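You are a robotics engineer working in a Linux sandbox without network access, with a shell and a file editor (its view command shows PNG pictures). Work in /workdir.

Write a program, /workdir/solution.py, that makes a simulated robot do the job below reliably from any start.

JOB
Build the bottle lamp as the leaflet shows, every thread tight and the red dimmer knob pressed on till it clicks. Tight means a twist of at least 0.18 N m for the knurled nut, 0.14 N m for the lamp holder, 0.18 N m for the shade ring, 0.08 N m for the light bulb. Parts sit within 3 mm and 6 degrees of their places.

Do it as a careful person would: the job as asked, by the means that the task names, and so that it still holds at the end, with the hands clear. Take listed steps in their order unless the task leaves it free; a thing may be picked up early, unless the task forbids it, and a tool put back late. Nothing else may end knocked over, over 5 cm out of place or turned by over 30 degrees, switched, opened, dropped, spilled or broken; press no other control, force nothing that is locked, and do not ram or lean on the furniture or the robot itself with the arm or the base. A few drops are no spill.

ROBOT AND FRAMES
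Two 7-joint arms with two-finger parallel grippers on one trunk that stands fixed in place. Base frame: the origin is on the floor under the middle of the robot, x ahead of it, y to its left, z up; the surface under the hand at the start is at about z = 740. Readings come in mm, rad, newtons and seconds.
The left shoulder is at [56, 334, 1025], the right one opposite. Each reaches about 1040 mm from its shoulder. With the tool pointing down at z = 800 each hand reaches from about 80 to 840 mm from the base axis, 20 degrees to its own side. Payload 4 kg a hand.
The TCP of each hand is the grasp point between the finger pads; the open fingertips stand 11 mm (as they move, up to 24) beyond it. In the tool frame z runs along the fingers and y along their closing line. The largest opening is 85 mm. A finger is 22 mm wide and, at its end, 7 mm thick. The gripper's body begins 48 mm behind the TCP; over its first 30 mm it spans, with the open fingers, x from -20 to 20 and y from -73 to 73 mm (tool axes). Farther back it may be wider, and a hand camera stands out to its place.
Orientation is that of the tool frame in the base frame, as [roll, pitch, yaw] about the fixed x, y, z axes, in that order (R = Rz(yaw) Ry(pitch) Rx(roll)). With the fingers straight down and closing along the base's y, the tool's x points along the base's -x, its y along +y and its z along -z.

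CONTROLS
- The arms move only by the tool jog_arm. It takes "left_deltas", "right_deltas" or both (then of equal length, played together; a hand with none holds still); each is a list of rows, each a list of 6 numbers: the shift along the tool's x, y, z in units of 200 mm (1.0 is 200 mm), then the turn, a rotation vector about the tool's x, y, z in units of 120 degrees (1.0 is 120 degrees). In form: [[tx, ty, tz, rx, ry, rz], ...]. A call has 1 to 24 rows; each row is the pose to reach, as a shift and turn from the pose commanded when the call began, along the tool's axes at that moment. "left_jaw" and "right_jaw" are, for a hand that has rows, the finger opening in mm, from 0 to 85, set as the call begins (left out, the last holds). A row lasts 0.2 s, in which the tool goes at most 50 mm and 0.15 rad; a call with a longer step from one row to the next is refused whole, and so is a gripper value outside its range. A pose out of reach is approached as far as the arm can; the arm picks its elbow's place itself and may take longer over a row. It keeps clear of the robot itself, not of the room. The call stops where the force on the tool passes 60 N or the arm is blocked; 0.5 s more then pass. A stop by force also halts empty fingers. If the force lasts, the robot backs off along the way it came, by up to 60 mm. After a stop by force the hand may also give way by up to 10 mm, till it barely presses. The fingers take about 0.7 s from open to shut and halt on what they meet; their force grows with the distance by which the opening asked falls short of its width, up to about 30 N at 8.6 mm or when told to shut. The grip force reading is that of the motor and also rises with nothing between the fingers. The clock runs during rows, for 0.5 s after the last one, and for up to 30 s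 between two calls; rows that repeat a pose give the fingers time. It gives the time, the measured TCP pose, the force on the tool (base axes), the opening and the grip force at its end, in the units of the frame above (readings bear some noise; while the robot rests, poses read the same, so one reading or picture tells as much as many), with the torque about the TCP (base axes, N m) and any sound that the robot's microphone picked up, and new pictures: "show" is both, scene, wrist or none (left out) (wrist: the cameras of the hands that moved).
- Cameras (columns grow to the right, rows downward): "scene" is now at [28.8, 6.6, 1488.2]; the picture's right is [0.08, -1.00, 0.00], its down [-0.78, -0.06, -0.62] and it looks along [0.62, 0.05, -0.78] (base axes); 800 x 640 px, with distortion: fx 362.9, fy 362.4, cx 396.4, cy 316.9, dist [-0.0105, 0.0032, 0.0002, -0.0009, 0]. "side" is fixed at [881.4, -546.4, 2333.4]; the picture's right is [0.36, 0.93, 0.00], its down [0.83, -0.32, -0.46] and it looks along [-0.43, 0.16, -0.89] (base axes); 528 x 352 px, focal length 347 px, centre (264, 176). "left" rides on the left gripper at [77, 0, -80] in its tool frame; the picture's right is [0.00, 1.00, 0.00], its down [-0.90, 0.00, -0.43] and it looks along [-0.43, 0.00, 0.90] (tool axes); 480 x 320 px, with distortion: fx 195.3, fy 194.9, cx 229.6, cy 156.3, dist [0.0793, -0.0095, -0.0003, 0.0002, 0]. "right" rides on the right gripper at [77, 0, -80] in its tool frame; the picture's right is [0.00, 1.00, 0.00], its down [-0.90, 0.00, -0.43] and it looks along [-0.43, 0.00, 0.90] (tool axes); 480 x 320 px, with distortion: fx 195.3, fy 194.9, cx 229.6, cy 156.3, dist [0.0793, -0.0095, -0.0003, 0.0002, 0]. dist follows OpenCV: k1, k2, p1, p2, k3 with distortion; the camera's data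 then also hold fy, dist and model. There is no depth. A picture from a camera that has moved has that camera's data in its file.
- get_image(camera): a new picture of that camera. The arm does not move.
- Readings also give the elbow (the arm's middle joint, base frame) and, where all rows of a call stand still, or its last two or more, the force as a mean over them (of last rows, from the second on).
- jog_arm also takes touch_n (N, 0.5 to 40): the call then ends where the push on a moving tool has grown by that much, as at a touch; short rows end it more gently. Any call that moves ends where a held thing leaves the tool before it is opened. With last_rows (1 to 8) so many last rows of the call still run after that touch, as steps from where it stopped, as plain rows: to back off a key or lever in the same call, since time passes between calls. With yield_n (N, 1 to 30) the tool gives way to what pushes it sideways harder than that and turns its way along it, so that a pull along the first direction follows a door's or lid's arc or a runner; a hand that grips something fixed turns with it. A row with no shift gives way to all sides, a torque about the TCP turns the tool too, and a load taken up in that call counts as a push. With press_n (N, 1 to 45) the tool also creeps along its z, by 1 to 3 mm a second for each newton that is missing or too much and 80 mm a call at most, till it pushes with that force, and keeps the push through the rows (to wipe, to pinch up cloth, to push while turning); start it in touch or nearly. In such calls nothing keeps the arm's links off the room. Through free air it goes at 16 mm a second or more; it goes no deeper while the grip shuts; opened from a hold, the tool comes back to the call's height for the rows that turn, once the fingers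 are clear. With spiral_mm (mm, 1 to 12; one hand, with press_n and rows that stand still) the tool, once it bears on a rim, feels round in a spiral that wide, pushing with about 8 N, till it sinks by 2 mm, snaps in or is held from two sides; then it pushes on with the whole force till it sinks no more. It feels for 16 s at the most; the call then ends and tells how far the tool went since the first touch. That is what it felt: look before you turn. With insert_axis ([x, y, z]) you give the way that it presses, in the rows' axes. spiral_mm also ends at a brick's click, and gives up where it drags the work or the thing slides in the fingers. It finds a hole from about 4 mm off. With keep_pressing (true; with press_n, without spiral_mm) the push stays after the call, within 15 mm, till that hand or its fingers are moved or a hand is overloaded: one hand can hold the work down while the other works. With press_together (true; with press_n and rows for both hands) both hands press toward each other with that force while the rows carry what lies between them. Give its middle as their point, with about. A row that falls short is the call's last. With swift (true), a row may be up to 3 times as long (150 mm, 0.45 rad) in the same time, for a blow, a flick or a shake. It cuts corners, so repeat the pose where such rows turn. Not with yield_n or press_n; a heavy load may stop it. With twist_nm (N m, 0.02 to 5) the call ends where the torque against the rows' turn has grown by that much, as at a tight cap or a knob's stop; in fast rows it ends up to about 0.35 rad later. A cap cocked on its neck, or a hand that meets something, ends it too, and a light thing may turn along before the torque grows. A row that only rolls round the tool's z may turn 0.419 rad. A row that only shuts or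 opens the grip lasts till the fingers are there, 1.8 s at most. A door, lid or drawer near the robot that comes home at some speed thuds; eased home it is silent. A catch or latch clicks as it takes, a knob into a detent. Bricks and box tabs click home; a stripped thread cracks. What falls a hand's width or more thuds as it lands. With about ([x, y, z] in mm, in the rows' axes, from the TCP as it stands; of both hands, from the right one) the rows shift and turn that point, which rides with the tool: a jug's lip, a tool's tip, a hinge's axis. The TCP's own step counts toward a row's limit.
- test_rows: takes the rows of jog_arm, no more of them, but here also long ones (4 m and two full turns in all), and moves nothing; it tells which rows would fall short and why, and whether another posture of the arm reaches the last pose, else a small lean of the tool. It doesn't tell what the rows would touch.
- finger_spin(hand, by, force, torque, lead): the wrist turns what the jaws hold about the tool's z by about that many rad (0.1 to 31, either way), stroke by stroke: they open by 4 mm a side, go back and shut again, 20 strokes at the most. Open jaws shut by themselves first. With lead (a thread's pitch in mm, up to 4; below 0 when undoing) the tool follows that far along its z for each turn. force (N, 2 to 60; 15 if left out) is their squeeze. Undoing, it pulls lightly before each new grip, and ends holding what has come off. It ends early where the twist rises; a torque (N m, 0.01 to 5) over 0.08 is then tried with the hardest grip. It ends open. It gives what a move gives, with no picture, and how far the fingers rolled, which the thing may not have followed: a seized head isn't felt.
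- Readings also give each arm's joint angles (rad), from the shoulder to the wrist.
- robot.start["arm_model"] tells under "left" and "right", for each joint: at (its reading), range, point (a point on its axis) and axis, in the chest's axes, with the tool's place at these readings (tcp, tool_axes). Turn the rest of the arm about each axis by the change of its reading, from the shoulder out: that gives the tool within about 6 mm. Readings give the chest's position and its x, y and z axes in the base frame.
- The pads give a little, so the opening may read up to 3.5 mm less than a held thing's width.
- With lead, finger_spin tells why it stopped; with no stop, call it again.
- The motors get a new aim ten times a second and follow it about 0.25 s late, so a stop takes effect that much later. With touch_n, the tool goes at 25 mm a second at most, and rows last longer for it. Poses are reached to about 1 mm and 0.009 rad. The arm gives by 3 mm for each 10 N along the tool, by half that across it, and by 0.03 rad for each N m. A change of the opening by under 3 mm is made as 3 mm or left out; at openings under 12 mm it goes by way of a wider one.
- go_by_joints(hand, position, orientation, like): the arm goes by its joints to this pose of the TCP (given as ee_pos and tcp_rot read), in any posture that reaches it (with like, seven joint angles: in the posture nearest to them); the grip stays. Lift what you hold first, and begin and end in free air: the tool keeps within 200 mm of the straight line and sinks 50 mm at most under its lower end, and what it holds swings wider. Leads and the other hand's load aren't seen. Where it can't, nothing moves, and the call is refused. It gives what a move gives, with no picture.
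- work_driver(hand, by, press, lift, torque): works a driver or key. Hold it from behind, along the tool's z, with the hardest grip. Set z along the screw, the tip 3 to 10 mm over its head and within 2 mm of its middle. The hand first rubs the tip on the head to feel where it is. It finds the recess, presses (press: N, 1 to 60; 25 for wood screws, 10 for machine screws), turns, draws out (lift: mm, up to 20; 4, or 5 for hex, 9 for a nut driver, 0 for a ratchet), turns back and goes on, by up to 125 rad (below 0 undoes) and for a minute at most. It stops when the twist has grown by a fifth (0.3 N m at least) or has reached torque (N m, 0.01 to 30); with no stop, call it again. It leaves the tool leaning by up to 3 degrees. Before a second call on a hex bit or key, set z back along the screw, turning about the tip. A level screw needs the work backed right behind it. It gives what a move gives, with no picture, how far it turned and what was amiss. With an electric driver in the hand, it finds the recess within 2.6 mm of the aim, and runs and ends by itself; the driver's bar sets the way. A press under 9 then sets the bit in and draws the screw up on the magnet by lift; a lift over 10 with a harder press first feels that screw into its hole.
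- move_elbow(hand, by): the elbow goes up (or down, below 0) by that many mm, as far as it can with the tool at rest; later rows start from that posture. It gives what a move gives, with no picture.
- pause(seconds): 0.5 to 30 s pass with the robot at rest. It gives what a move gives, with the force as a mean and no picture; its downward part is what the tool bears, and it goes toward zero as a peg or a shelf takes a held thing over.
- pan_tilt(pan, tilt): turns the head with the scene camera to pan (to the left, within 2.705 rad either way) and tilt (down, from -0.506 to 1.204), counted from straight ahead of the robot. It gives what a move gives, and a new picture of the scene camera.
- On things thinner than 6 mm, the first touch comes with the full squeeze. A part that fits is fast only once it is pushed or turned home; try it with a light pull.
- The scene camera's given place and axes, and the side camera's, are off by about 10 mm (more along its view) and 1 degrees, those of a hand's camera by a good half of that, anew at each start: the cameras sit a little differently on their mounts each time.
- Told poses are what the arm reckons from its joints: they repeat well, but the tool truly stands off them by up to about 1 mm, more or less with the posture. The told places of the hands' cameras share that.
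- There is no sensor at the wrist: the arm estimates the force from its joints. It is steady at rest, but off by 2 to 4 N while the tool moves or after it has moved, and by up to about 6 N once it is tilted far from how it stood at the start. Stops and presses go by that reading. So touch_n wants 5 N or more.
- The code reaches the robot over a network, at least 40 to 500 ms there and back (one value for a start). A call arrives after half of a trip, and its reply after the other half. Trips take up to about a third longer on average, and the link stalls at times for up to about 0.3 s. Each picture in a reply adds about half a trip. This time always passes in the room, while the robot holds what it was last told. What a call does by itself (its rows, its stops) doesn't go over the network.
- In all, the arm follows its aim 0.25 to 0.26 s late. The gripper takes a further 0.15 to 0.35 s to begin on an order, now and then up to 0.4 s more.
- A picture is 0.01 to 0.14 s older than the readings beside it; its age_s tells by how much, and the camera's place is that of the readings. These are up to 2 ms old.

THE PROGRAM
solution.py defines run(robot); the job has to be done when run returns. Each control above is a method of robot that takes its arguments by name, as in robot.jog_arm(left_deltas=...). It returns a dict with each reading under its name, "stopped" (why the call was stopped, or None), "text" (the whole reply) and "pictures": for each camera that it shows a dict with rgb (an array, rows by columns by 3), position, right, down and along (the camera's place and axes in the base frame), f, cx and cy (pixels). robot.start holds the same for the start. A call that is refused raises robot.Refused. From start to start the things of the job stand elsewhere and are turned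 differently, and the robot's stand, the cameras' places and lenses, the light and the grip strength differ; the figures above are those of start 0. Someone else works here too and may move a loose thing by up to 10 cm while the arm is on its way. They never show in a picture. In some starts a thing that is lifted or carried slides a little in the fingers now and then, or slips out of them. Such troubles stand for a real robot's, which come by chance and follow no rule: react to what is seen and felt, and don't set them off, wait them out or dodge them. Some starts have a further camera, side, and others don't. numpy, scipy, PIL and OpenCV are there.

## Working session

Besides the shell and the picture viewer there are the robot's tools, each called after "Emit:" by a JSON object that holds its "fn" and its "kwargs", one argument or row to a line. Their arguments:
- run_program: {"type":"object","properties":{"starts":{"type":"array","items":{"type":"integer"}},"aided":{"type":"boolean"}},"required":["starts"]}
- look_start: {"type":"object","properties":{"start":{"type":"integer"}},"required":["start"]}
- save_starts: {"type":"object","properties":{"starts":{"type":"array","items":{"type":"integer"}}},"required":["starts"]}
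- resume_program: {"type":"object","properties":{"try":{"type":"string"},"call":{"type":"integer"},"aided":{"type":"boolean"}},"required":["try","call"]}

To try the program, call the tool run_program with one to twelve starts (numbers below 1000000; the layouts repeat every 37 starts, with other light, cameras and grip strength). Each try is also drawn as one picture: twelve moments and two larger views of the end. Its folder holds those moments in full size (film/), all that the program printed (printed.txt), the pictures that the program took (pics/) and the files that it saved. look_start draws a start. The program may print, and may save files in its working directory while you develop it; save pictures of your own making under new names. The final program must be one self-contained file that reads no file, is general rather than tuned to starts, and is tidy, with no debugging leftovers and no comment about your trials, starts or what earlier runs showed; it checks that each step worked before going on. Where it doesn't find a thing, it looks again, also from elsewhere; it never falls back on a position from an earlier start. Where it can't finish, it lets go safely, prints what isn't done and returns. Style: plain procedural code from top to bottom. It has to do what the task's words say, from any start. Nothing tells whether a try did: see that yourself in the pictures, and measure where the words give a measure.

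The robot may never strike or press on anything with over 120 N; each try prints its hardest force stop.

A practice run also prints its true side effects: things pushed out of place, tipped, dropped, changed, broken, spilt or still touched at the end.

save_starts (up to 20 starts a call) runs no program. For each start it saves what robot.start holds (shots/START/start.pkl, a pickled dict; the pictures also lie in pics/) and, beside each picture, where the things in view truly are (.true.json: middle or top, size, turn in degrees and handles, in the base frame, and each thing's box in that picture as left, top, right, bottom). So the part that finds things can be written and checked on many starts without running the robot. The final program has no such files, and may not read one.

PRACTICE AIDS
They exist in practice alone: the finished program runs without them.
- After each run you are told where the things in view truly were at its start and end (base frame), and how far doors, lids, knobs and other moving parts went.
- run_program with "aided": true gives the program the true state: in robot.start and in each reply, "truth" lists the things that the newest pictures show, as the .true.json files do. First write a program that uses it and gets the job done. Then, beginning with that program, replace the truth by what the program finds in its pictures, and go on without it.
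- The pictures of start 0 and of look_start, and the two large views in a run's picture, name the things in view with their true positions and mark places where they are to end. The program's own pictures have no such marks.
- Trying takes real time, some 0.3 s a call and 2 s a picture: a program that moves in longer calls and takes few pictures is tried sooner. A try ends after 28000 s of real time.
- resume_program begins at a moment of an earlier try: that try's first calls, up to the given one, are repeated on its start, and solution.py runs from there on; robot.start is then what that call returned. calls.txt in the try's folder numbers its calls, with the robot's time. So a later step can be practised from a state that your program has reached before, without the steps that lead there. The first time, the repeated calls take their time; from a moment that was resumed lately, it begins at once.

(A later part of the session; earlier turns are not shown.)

View /workdir/tmp/a.png

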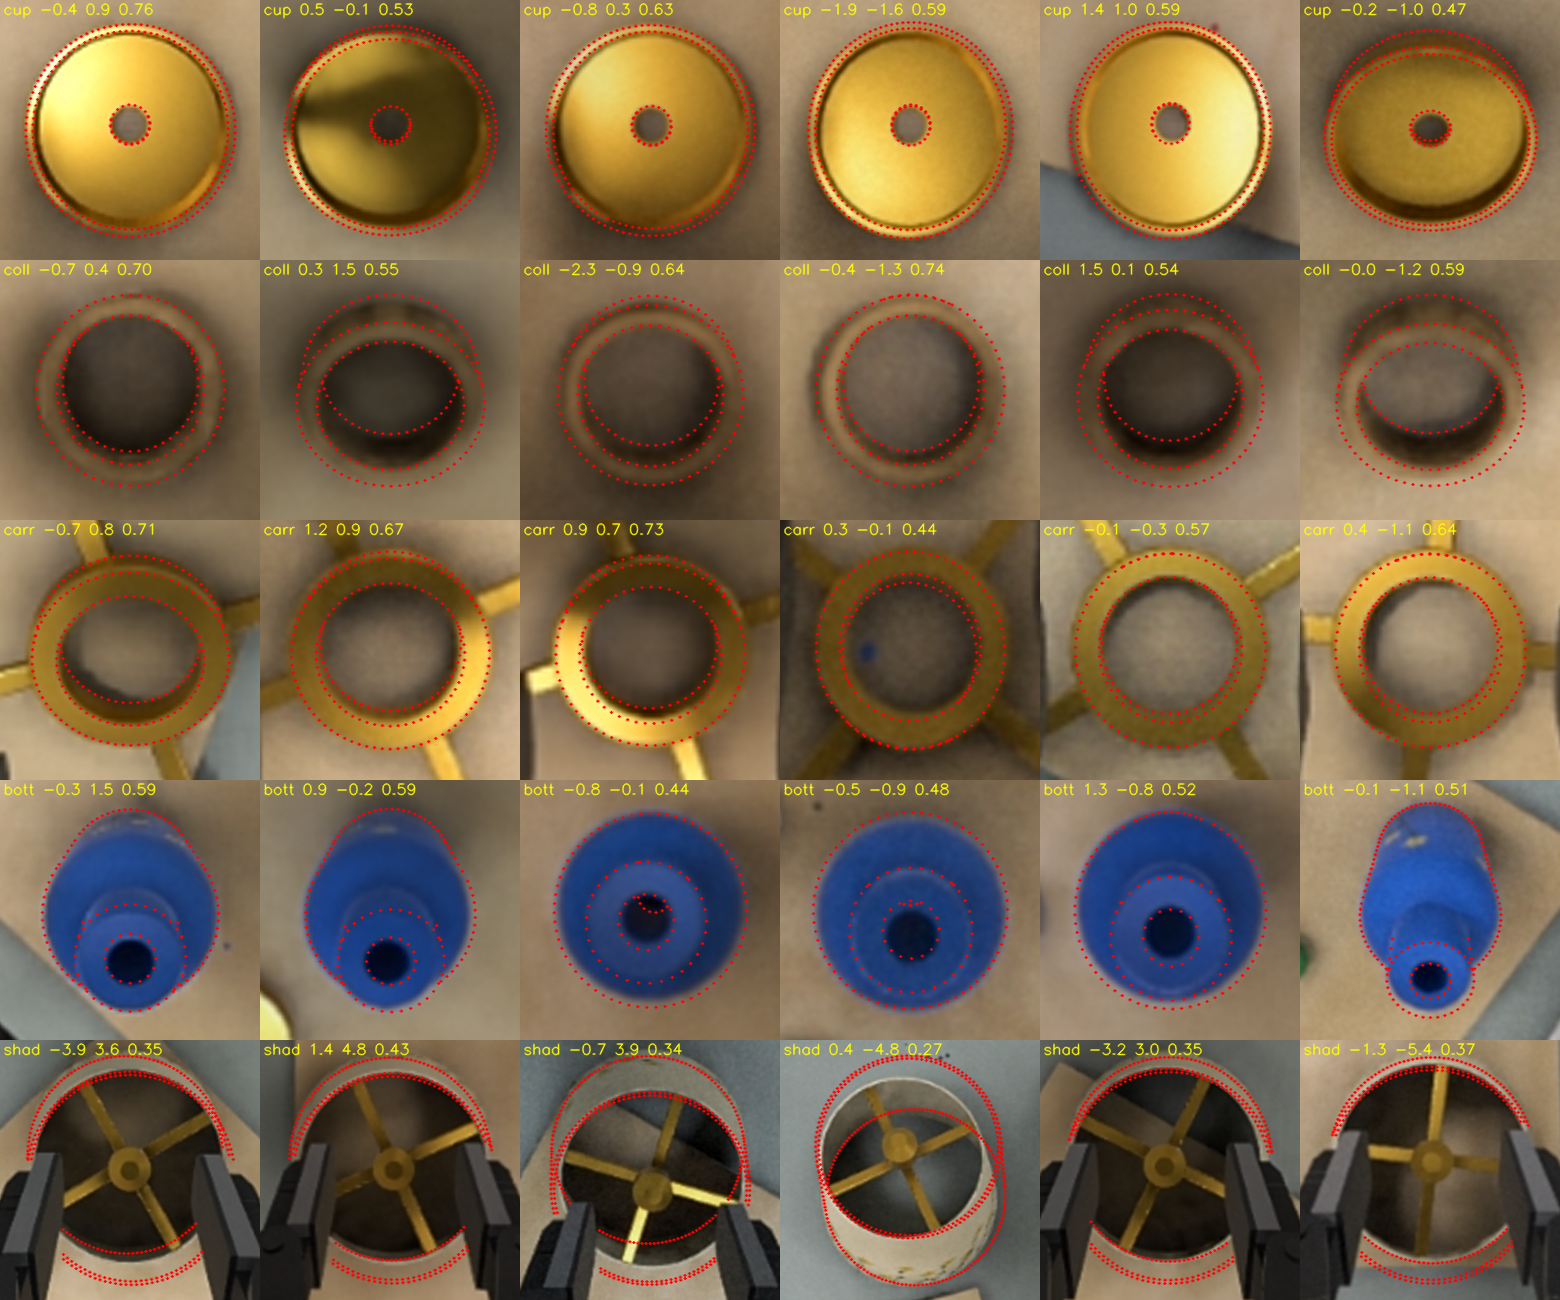

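```bash
cd /workdir && ls -la . src dev tmp | head -100 && cat src/a_base.py && cat src/b_motion.py
```

```text
.:
total 68
drwxr-xr-x  9 agent agent  4096 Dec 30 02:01 .
drwxr-xr-x 22 root  root   4096 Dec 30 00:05 ..
drwxr-xr-x  2 agent agent  4096 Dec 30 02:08 dev
-rwxr-xr-x  1 agent agent    88 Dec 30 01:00 mk.sh
drwxr-xr-x  2 agent agent  4096 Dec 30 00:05 pics
drwxr-xr-x 30 agent agent  4096 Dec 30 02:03 runs
drwxr-xr-x 39 agent agent  4096 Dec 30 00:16 shots
-rw-r--r--  1 agent agent 26867 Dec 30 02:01 solution.py
drwxr-xr-x  2 agent agent  4096 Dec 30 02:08 src
drwxr-xr-x  3 agent agent  4096 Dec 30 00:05 start0
drwxr-xr-x  2 agent agent  4096 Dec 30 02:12 tmp

dev:
total 96
drwxr-xr-x 2 agent agent 4096 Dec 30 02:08 .
drwxr-xr-x 9 agent agent 4096 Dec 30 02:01 ..
-rw-r--r-- 1 agent agent 4632 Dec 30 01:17 aid.py
-rw-r--r-- 1 agent agent 1679 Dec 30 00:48 arm0.py
-rw-r--r-- 1 agent agent  649 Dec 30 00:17 cam.py
-rw-r--r-- 1 agent agent  315 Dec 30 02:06 data.py
-rw-r--r-- 1 agent agent 2576 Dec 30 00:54 exp1.py
-rw-r--r-- 1 agent agent  344 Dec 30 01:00 exp2.py
-rw-r--r-- 1 agent agent 1415 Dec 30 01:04 exp3.py
-rw-r--r-- 1 agent agent  733 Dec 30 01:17 exp4.py
-rw-r--r-- 1 agent agent 7289 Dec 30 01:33 exp5.py
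-rw-r--r-- 1 agent agent 2330 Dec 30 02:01 exp6.py
-rw-r--r-- 1 agent agent  868 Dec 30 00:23 kin.py
-rw-r--r-- 1 agent agent 2126 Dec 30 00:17 lib0.py
-rw-r--r-- 1 agent agent 5171 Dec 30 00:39 lib1.py
-rw-r--r-- 1 agent agent 1625 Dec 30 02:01 mock.py
-rw-r--r-- 1 agent agent  766 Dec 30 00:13 mont.py
-rw-r--r-- 1 agent agent  964 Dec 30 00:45 ortho.py
-rw-r--r-- 1 agent agent  783 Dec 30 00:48 test_kin.py
-rw-r--r-- 1 agent agent  199 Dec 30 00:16 truth.py
-rw-r--r-- 1 agent agent 1773 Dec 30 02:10 vis.py

src:
total 44
drwxr-xr-x 2 agent agent  4096 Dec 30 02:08 .
drwxr-xr-x 9 agent agent  4096 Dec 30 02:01 ..
-rw-r--r-- 1 agent agent  1916 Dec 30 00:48 a_base.py
-rw-r--r-- 1 agent agent 16310 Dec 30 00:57 b_motion.py
-rw-r--r-- 1 agent agent  1646 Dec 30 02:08 c_shapes.py
-rw-r--r-- 1 agent agent 11501 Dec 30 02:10 d_vision.py

tmp:
total 2776
drwxr-xr-x 2 agent agent    4096 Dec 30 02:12 .
drwxr-xr-x 9 agent agent    4096 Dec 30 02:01 ..
-rw-r--r-- 1 agent agent 2412866 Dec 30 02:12 a.png
-rw-r--r-- 1 agent agent  396101 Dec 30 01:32 b.png
-rw-r--r-- 1 agent agent    1128 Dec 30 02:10 cal0.py
-rw-r--r-- 1 agent agent     558 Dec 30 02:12 ov.py
-rw-r--r-- 1 agent agent    2149 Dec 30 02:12 refcal.pkl
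-rw-r--r-- 1 agent agent     185 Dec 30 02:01 t.py
-rw-r--r-- 1 agent agent     583 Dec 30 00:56 t2.py
"""Builds the bottle lamp of the leaflet with two arms and their hand cameras.

Lengths are in mm and angles in degrees unless a name says otherwise.
"""
import cv2
import numpy as np
from scipy.optimize import least_squares
from scipy.spatial.transform import Rotation

UP = np.array([0.0, 0.0, 1.0])
HANDS = ("left", "right")
TABLE_Z = 740.0
BOARD_Z = 749.0

STATE = {}


class StepFailed(Exception):
    """A step did not work out; the caller may try it again."""


# ---------------------------------------------------------------- geometry

def unit(v):
    v = np.asarray(v, float)
    return v / np.maximum(np.linalg.norm(v, axis=-1, keepdims=True), 1e-12)


def wrap(angle):
    return (np.asarray(angle) + 180.0) % 360.0 - 180.0


def heading(v):
    return float(np.degrees(np.arctan2(v[1], v[0])))


def level(angle):
    return np.array([np.cos(np.radians(angle)), np.sin(np.radians(angle)), 0.0])


def angle_between(a, b):
    return float(np.degrees(np.arccos(np.clip(unit(a) @ unit(b), -1, 1))))


def tool_rot(azimuth, tilt=0.0, roll=0.0):
    """Tool pointing down with its camera toward azimuth; tilt swings the fingers that way."""
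    angles = np.stack(np.broadcast_arrays(azimuth, roll, -np.asarray(tilt, float)), -1)
    return Rotation.from_euler("ZXY", angles, degrees=True).as_matrix() @ np.diag([1.0, -1.0, -1.0])


def tool_angles(rot):
    """Azimuth, tilt and roll of a tool orientation."""
    azimuth, roll, pitch = Rotation.from_matrix(rot @ np.diag([1.0, -1.0, -1.0])).as_euler("ZXY", degrees=True)
    return np.array([azimuth, -pitch, roll])


def frame_along(axis):
    """The least rotation that takes the upward direction to axis."""
    cross = np.cross(UP, axis)
    if np.linalg.norm(cross) < 1e-9:
        return np.eye(3) if axis[2] > 0 else np.diag([1.0, -1.0, -1.0])
    return Rotation.from_rotvec(unit(cross) * np.arctan2(np.linalg.norm(cross), axis[2])).as_matrix()


# ---------------------------------------------------------------- the robot's calls

def call(control, **arguments):
    reply = getattr(STATE["robot"], control)(**arguments)
    if "left_ee_pos" in reply:
        STATE["reply"] = reply
    return reply


def pose(hand):
    reply = STATE["reply"]
    return (np.array(reply[hand + "_ee_pos"], float),
            Rotation.from_euler("xyz", reply[hand + "_tcp_rot"]).as_matrix())


def opening(hand):
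    return float(STATE["reply"][hand + "_grip_width"])


def force(hand):
    return np.array(STATE["reply"][hand + "_contact_force"], float)


def jog(hand, poses, jaw=None, **options):
    """Plays up to 24 poses, each a position and an orientation, in one call."""
    origin, axes = STATE["aim"].get(hand) or pose(hand)
    rows = [np.r_[axes.T @ (p - origin) / 200.0,
                  Rotation.from_matrix(axes.T @ r).as_rotvec() / np.radians(120)].tolist() for p, r in poses]
    options[hand + "_deltas"] = rows
    if jaw is not None:
        options[hand + "_jaw"] = float(np.clip(jaw, 0, 85))
    reply = call("jog_arm", **options)
    position, rot = pose(hand)
    arrived = (np.linalg.norm(position - poses[-1][0]) < 2.5 and not reply["stopped"] and "press_n" not in options
               and Rotation.from_matrix(rot.T @ poses[-1][1]).magnitude() < 0.025)
    STATE["aim"][hand] = poses[-1] if arrived else None
    return arrived


def aim(hand):
    """The pose that the hand was last told to hold."""
    return STATE["aim"].get(hand) or pose(hand)


def line(start, end, step=45.0, turn=7.5):
    """Evenly spaced poses after start up to end."""
    rotvec = Rotation.from_matrix(start[1].T @ end[1]).as_rotvec()
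    count = max(1, int(np.ceil(max(np.linalg.norm(end[0] - start[0]) / step, np.degrees(np.linalg.norm(rotvec)) / turn))))
    return [(start[0] + (end[0] - start[0]) * s, start[1] @ Rotation.from_rotvec(rotvec * s).as_matrix())
            for s in np.arange(1, count + 1) / count]


def play(hand, poses, jaw=None, **options):
    """Plays any number of poses; tells whether the hand got to the last one."""
    for first in range(0, len(poses), 24):
        if not jog(hand, poses[first:first + 24], jaw, **options):
            gap = np.linalg.norm(pose(hand)[0] - poses[first:first + 24][-1][0])
            if STATE["reply"]["stopped"] or gap > 8 or first + 24 >= len(poses):
                return False
        jaw = None
    return True


def move(hand, position, rot=None, jaw=None, step=45.0, **options):
    start = aim(hand)
    end = (np.asarray(position, float), start[1] if rot is None else rot)
    return play(hand, line(start, end, step), jaw, **options)


def shift(hand, by, **options):
    return move(hand, aim(hand)[0] + np.asarray(by, float), **options)


def set_jaw(hand, width):
    jog(hand, [aim(hand)], width)
    return opening(hand)


# ---------------------------------------------------------------- reach

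def arm_model(start, hand):
    model = start["arm_model"][hand]
    chest, axes = np.array(start["chest position"]), np.array(start["chest axes"]).T
    points = np.array(model["point"]) @ axes.T + chest
    tcp = axes @ np.array(model["tcp"]) + chest
    return {"at": np.array(model["at"]), "range": np.array(model["range"]), "points": points, "tcp": tcp,
            "axes": unit(np.array(model["axis"]) @ axes.T),
            "rot": Rotation.from_matrix(axes @ np.array(model["tool_axes"]).T).as_matrix(),
            "shoulder": np.array([points[0, 0], points[0, 1], points[1, 2]]),
            "upper": np.linalg.norm(points[3] - points[1]), "fore": np.linalg.norm(points[5] - points[3]),
            "wrist": np.linalg.norm(tcp - points[5])}


def forward(hand, joints):
    """Tool positions and orientations for rows of joint angles (rad)."""
    arm = STATE["arms"][hand]
    rots, offsets = np.tile(np.eye(3), (len(joints), 1, 1)), np.zeros((len(joints), 3))
    for point, axis, angles in zip(arm["points"], arm["axes"], (joints - arm["at"]).T):
        turns = Rotation.from_rotvec(axis * angles[:, None]).as_matrix()
        offsets = offsets + (rots @ (point - turns @ point)[..., None])[..., 0]
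        rots = rots @ turns
    return rots @ arm["tcp"] + offsets, rots @ arm["rot"]


def elbow_up(hand, positions, rots, flip=1):
    """Elbows, wrists and joint angles (rad) with the elbow at its highest; flip is the sign of joint 6."""
    arm = STATE["arms"][hand]
    wrists = positions - arm["wrist"] * rots[:, :, 2]
    out = wrists - arm["shoulder"]
    span, flat = np.linalg.norm(out, axis=1), np.hypot(out[:, 0], out[:, 1])
    upper, fore = arm["upper"], arm["fore"]
    bend = np.arccos(np.clip((span ** 2 - upper ** 2 - fore ** 2) / (2 * upper * fore), -1, 1))
    lean = np.arctan2(flat, out[:, 2]) - np.arctan2(fore * np.sin(bend), upper + fore * np.cos(bend))
    swing = np.arctan2(out[:, 1], out[:, 0])
    ahead = np.stack([np.cos(swing), np.sin(swing), 0 * swing], 1)
    elbows = arm["shoulder"] + upper * (ahead * np.sin(lean)[:, None] + UP * np.cos(lean)[:, None])
    forearm = Rotation.from_euler("ZY", np.stack([swing, lean + bend], 1)).as_matrix()
    local = forearm.transpose(0, 2, 1) @ rots @ np.diag([-1.0, -1.0, 1.0])
    pitch = flip * np.arccos(np.clip(local[:, 2, 2], -1, 1))
    twist = np.arctan2(flip * local[:, 1, 2], flip * local[:, 0, 2])
    spin = np.arctan2(flip * local[:, 2, 1], -flip * local[:, 2, 0])
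    mirror = 1.0 if hand == "left" else -1.0
    return elbows, wrists, np.stack([-mirror * swing, lean, 0 * lean, bend, mirror * twist, pitch, mirror * spin], 1)


def reach_margin(hand, positions, rots, flip):
    """How far (about rad) each pose stays inside the comfortable joint ranges; below 0 it is not used."""
    _, wrists, joints = elbow_up(hand, positions, rots, flip)
    arm = STATE["arms"][hand]
    span = np.linalg.norm(wrists - arm["shoulder"], axis=1)
    inward = wrists[:, 1] * (-1.0 if hand == "left" else 1.0)
    return np.min([(arm["upper"] + arm["fore"] - 12 - span) / 80, 2.42 - joints[:, 3], 1.95 - np.abs(joints[:, 5]),
                   np.abs(joints[:, 5]) - 0.15, 2.75 - np.abs(joints[:, 6]), 2.5 - np.abs(joints[:, 4]),
                   2.0 - np.abs(joints[:, 0]), joints[:, 1] + 0.7,
                   (np.hypot(wrists[:, 0], wrists[:, 1]) - 230) / 100, (230 - inward) / 100], axis=0)


def stroke_margin(hand, positions, rots, offsets):
    """For each pose, the reach margin in which the hand also gets to all these offsets from it."""
    return np.max([np.min([reach_margin(hand, positions + offset, rots, flip) for offset in offsets], axis=0)
                   for flip in (1, -1)], axis=0)


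def joints_now(hand):
    return np.array(STATE["reply"][hand + "_joint angles"], float)


def go_by_joints(hand, position, rot, flip=1):
    STATE["aim"][hand] = None
    try:
        call("go_by_joints", hand=hand, position=position.tolist(),
             orientation=Rotation.from_matrix(rot).as_euler("xyz").tolist(),
             like=elbow_up(hand, position[None], rot[None], flip)[2][0].tolist())
    except STATE["robot"].Refused:
        return False
    return np.linalg.norm(pose(hand)[0] - position) < 5


# ---------------------------------------------------------------- clearance

def fingertip(width):
    """How far the fingertips stand beyond the TCP at this opening."""
    return 24.0 - 57.15 + np.sqrt(57.15 ** 2 - (width / 2 - 5.5) ** 2)


def hand_spheres(width):
    """Spheres (x, y, z, radius in the tool frame) that stand for the hand; the first 24 are its fingers."""
    half, tip = width / 2, fingertip(width)
    fingers = [(x, side * (half + out), tip - back, radius) for side in (-1, 1)
               for out, back, radius, xs in ((3.7, 3.5, 3.7, (-7.3, 0, 7.3)), (7, 12, 7, (-4.5, 0, 4.5)),
                                             (7, 22, 7.5, (-4.5, 0, 4.5)), (9, 33, 9, (-5, 0, 5))) for x in xs]
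    links = [(x, side * y, z, radius) for side in (-1, 1) for x in (-6, 6)
             for y, z, radius in ((half + 14, tip - 47, 13), (half / 2 + 34, tip - 62, 14),
                                  (half / 4 + 48, -60, 15), (half / 2 + 15, -55, 14))]
    body = [(0, y, -68, 20) for y in (-30, 0, 30)] + [(0, 0, -122, 42)] + [(0, 0, z, 47) for z in (-165, -210, -260, -309)]
    box = [(-47, y, z, 12) for y in (-13, 13) for z in (-91, -112)] + [(-54, y, -85, 4) for y in (-18, 0, 18)]
    camera = [(80, y, -100, 21) for y in (-6, 6)] + [(52, 0, -115, 10)] + [(62, y, -156, 22) for y in (-28, 0, 28)]
    return np.array(fingers + links + body + box + camera, float)


def floor_height(points):
    """Height of the board or the table under these points."""
    board = STATE["board"]
    local = np.abs((np.asarray(points)[..., :2] - board["centre"]) @ board["axes"])
    return np.where((local <= board["half"]).all(-1), BOARD_Z, TABLE_Z)


def clearance(hand, positions, rots, width, posts, load=None, fingers_on_floor=False):
    """Least gap of hand, load and forearm to the posts (x, y, radius, bottom, top) and the furniture."""
    spheres = hand_spheres(width)
    if load is not None:
        spheres = np.vstack([spheres, load])
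    centres = positions[:, None] + spheres[:, :3] @ rots.transpose(0, 2, 1)
    elbows, wrists, _ = elbow_up(hand, positions, rots)
    forearm = wrists[:, None] + (elbows - wrists)[:, None] * np.array([0.2, 0.4, 0.6, 0.8, 1.0])[:, None]
    centres = np.concatenate([centres, forearm], 1).astype(np.float32)
    radii = np.r_[spheres[:, 3], [62.0] * 5].astype(np.float32)
    board = STATE["board"]
    local = (centres[..., :2] - board["centre"]) @ board["axes"]
    height = centres[..., 2]
    floor = height - floor_height(centres)
    if fingers_on_floor:
        floor[:, :24] += 30
    cloths = np.maximum(np.maximum(board["half"][1] + 50 - np.abs(local[..., 1]), -20 - local[..., 0]), height - 800)
    leaflet = np.maximum(0.866 * (STATE["leaflet"] - local[..., 0]) + 0.5 * (height - TABLE_Z), height - 1012)
    leaflet = np.maximum(leaflet, -230 - local[..., 1])
    gap = np.minimum(np.minimum(floor, cloths), leaflet)
    for x, y, radius, bottom, top in posts:
        across = np.hypot(centres[..., 0] - x, centres[..., 1] - y) - radius
        along = np.maximum(height - top, bottom - height)
        gap = np.minimum(gap, np.hypot(np.maximum(across, 0), np.maximum(along, 0)) + np.minimum(np.maximum(across, along), 0))
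    return (gap - radii).min(1)


# ---------------------------------------------------------------- travel

def stacked(poses):
    return np.array([p for p, _ in poses]), np.array([r for _, r in poses])


def joint_line(hand, start, end, flips):
    """Closely spaced poses of the tool as the joints go evenly from one pose to the other."""
    joints = [elbow_up(hand, p[None], r[None], flip)[2][0] for (p, r), flip in zip((start, end), flips)]
    share = np.linspace(0, 1, 8 + int(25 * np.abs(joints[1] - joints[0]).max()))[:, None]
    positions, rots = forward(hand, joints[0] + share * (joints[1] - joints[0]))
    positions += (start[0] - positions[0]) * (1 - share) + (end[0] - positions[-1]) * share
    return list(zip(positions[1:-1], rots[1:-1])) + [end]


def thin_out(start, poses):
    """Poses along the same path, as far apart as rows may be."""
    positions, rots = stacked([start] + poses)
    turns = Rotation.from_matrix(rots[:-1].transpose(0, 2, 1) @ rots[1:]).as_rotvec()
    steps = np.maximum(np.linalg.norm(np.diff(positions, axis=0), axis=1) / 46, np.linalg.norm(turns, axis=1) / 0.138)
    way = np.r_[0, np.cumsum(steps + 1e-9)]
    rows = []
    for mark in np.linspace(0, way[-1], int(np.ceil(way[-1])) + 1)[1:-1]:
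        k = np.searchsorted(way, mark) - 1
        share = (mark - way[k]) / (way[k + 1] - way[k])
        rows.append((positions[k] + share * (positions[k + 1] - positions[k]),
                     rots[k] @ Rotation.from_rotvec(share * turns[k]).as_matrix()))
    return rows + [poses[-1]]


def plan_path(hand, goal, flips, width, posts, load):
    """A short path in three legs (up, across, down) that is in reach and keeps clear of things."""
    start = aim(hand)
    shoulder = STATE["arms"][hand]["shoulder"]
    ends = clearance(hand, *stacked([start, goal]), width, posts, load)

    def risk(poses):
        positions, rots = stacked(poses)
        gaps = clearance(hand, positions, rots, width, posts, load)
        usual = np.minimum(ends[0] - 2 + 0.15 * np.linalg.norm(positions - start[0], axis=1),
                           ends[1] - 2 + 0.15 * np.linalg.norm(positions - goal[0], axis=1))
        if (gaps < np.minimum(usual - 2, 5.0)).any():
            return np.inf
        return 25.0 * max(0.0, (np.minimum(usual, 24.0) - gaps).max())

    def legs(end, flip):
        inward = unit((shoulder - end[0]) * [1, 1, 0])
        back = unit(-end[1][:, 2] * [1, 1, 0])
        lowest = min(0.0, reach_margin(hand, *stacked([end]), flip)[0]) - 0.05
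        found = [(0.0, [end])]
        for rise in (50, 110, 180, 260, 340, 420):
            for aside in (0 * UP, 70 * back, 100 * inward, 200 * inward, -100 * inward):
                knee, top = (end[0] + min(rise, 50) * UP, end[1]), (end[0] + rise * UP + aside, end[1])
                poses = [end] + line(end, knee, 12.0) + line(knee, top, 12.0)
                if top[0][2] < 1260 and reach_margin(hand, *stacked(poses), flip).min() > lowest:
                    found.append((rise + np.linalg.norm(aside) + risk(poses), poses))
        return [leg for leg in found if np.isfinite(leg[0])]

    ups, downs = legs(start, flips[0]), legs(goal, flips[1])
    routes = sorted(((a + b + np.linalg.norm(up[-1][0] - down[-1][0]), up, down) for a, up in ups for b, down in downs),
                    key=lambda route: route[0])
    best, best_cost = None, np.inf
    for cost, up, down in routes[:40] + routes[40::max(1, len(routes) // 120)]:
        if cost >= best_cost:
            break
        across = joint_line(hand, up[-1], down[-1], flips)
        cost += risk(across[::2] + across[-1:])
        if cost < best_cost:
            best, best_cost = (up, across, down[::-1]), cost
    return best


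def raise_elbow(hand):
    lack = elbow_up(hand, *stacked([pose(hand)]))[0][0, 2] - STATE["reply"][hand + "_elbow"][2]
    if lack > 25:
        STATE["aim"][hand] = None
        call("move_elbow", hand=hand, by=float(lack + 20))


def travel(hand, position, rot, jaw=None, onward=(), skip=()):
    """Takes the hand to a pose along a clear path, in a posture that can go on by the onward offsets."""
    goal = (np.asarray(position, float), rot)
    make_way(hand)
    STATE["parked"][hand] = False
    positions = goal[0] + np.array([0 * UP, *onward])
    margins = {flip: reach_margin(hand, positions, np.array([rot] * len(positions)), flip).min() for flip in (1, -1)}
    for attempt in range(3):
        flip = 1 if joints_now(hand)[5] >= 0 else -1
        flips = (flip, flip if margins[flip] > min(0.1, margins[-flip]) else -flip)
        route = plan_path(hand, goal, flips, max(opening(hand), jaw or 0), obstacles(skip), load_spheres(hand))
        if route is None:
            raise StepFailed("no clear way for the %s hand" % hand)
        up, across, down = route
        if flips[0] != flips[1] or attempt:
            if len(up) > 1 or jaw is not None:
                play(hand, thin_out(up[0], up), jaw)
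            if not go_by_joints(hand, *across[-1], flips[1]):
                play(hand, thin_out(aim(hand), across))
            arrived = play(hand, thin_out(aim(hand), down))
        else:
            arrived = play(hand, thin_out(up[0], up + across + down), jaw)
        if STATE["reply"]["stopped"]:
            raise StepFailed("the %s hand was stopped on its way" % hand)
        if arrived or np.linalg.norm(pose(hand)[0] - goal[0]) < 4:
            raise_elbow(hand)
            return
    raise StepFailed("the %s hand does not get to its pose" % hand)


def rest_pose(hand):
    side = 1.0 if hand == "left" else -1.0
    return np.array([370.0, side * 500.0, 1030.0]), tool_rot(0.0)


def park(hand):
    if not STATE["parked"][hand]:
        other = HANDS[1 - HANDS.index(hand)]
        was, STATE["parked"][other] = STATE["parked"][other], True
        travel(hand, *rest_pose(hand))
        STATE["parked"].update({hand: True, other: was})


def make_way(hand):
    park(HANDS[1 - HANDS.index(hand)])
```

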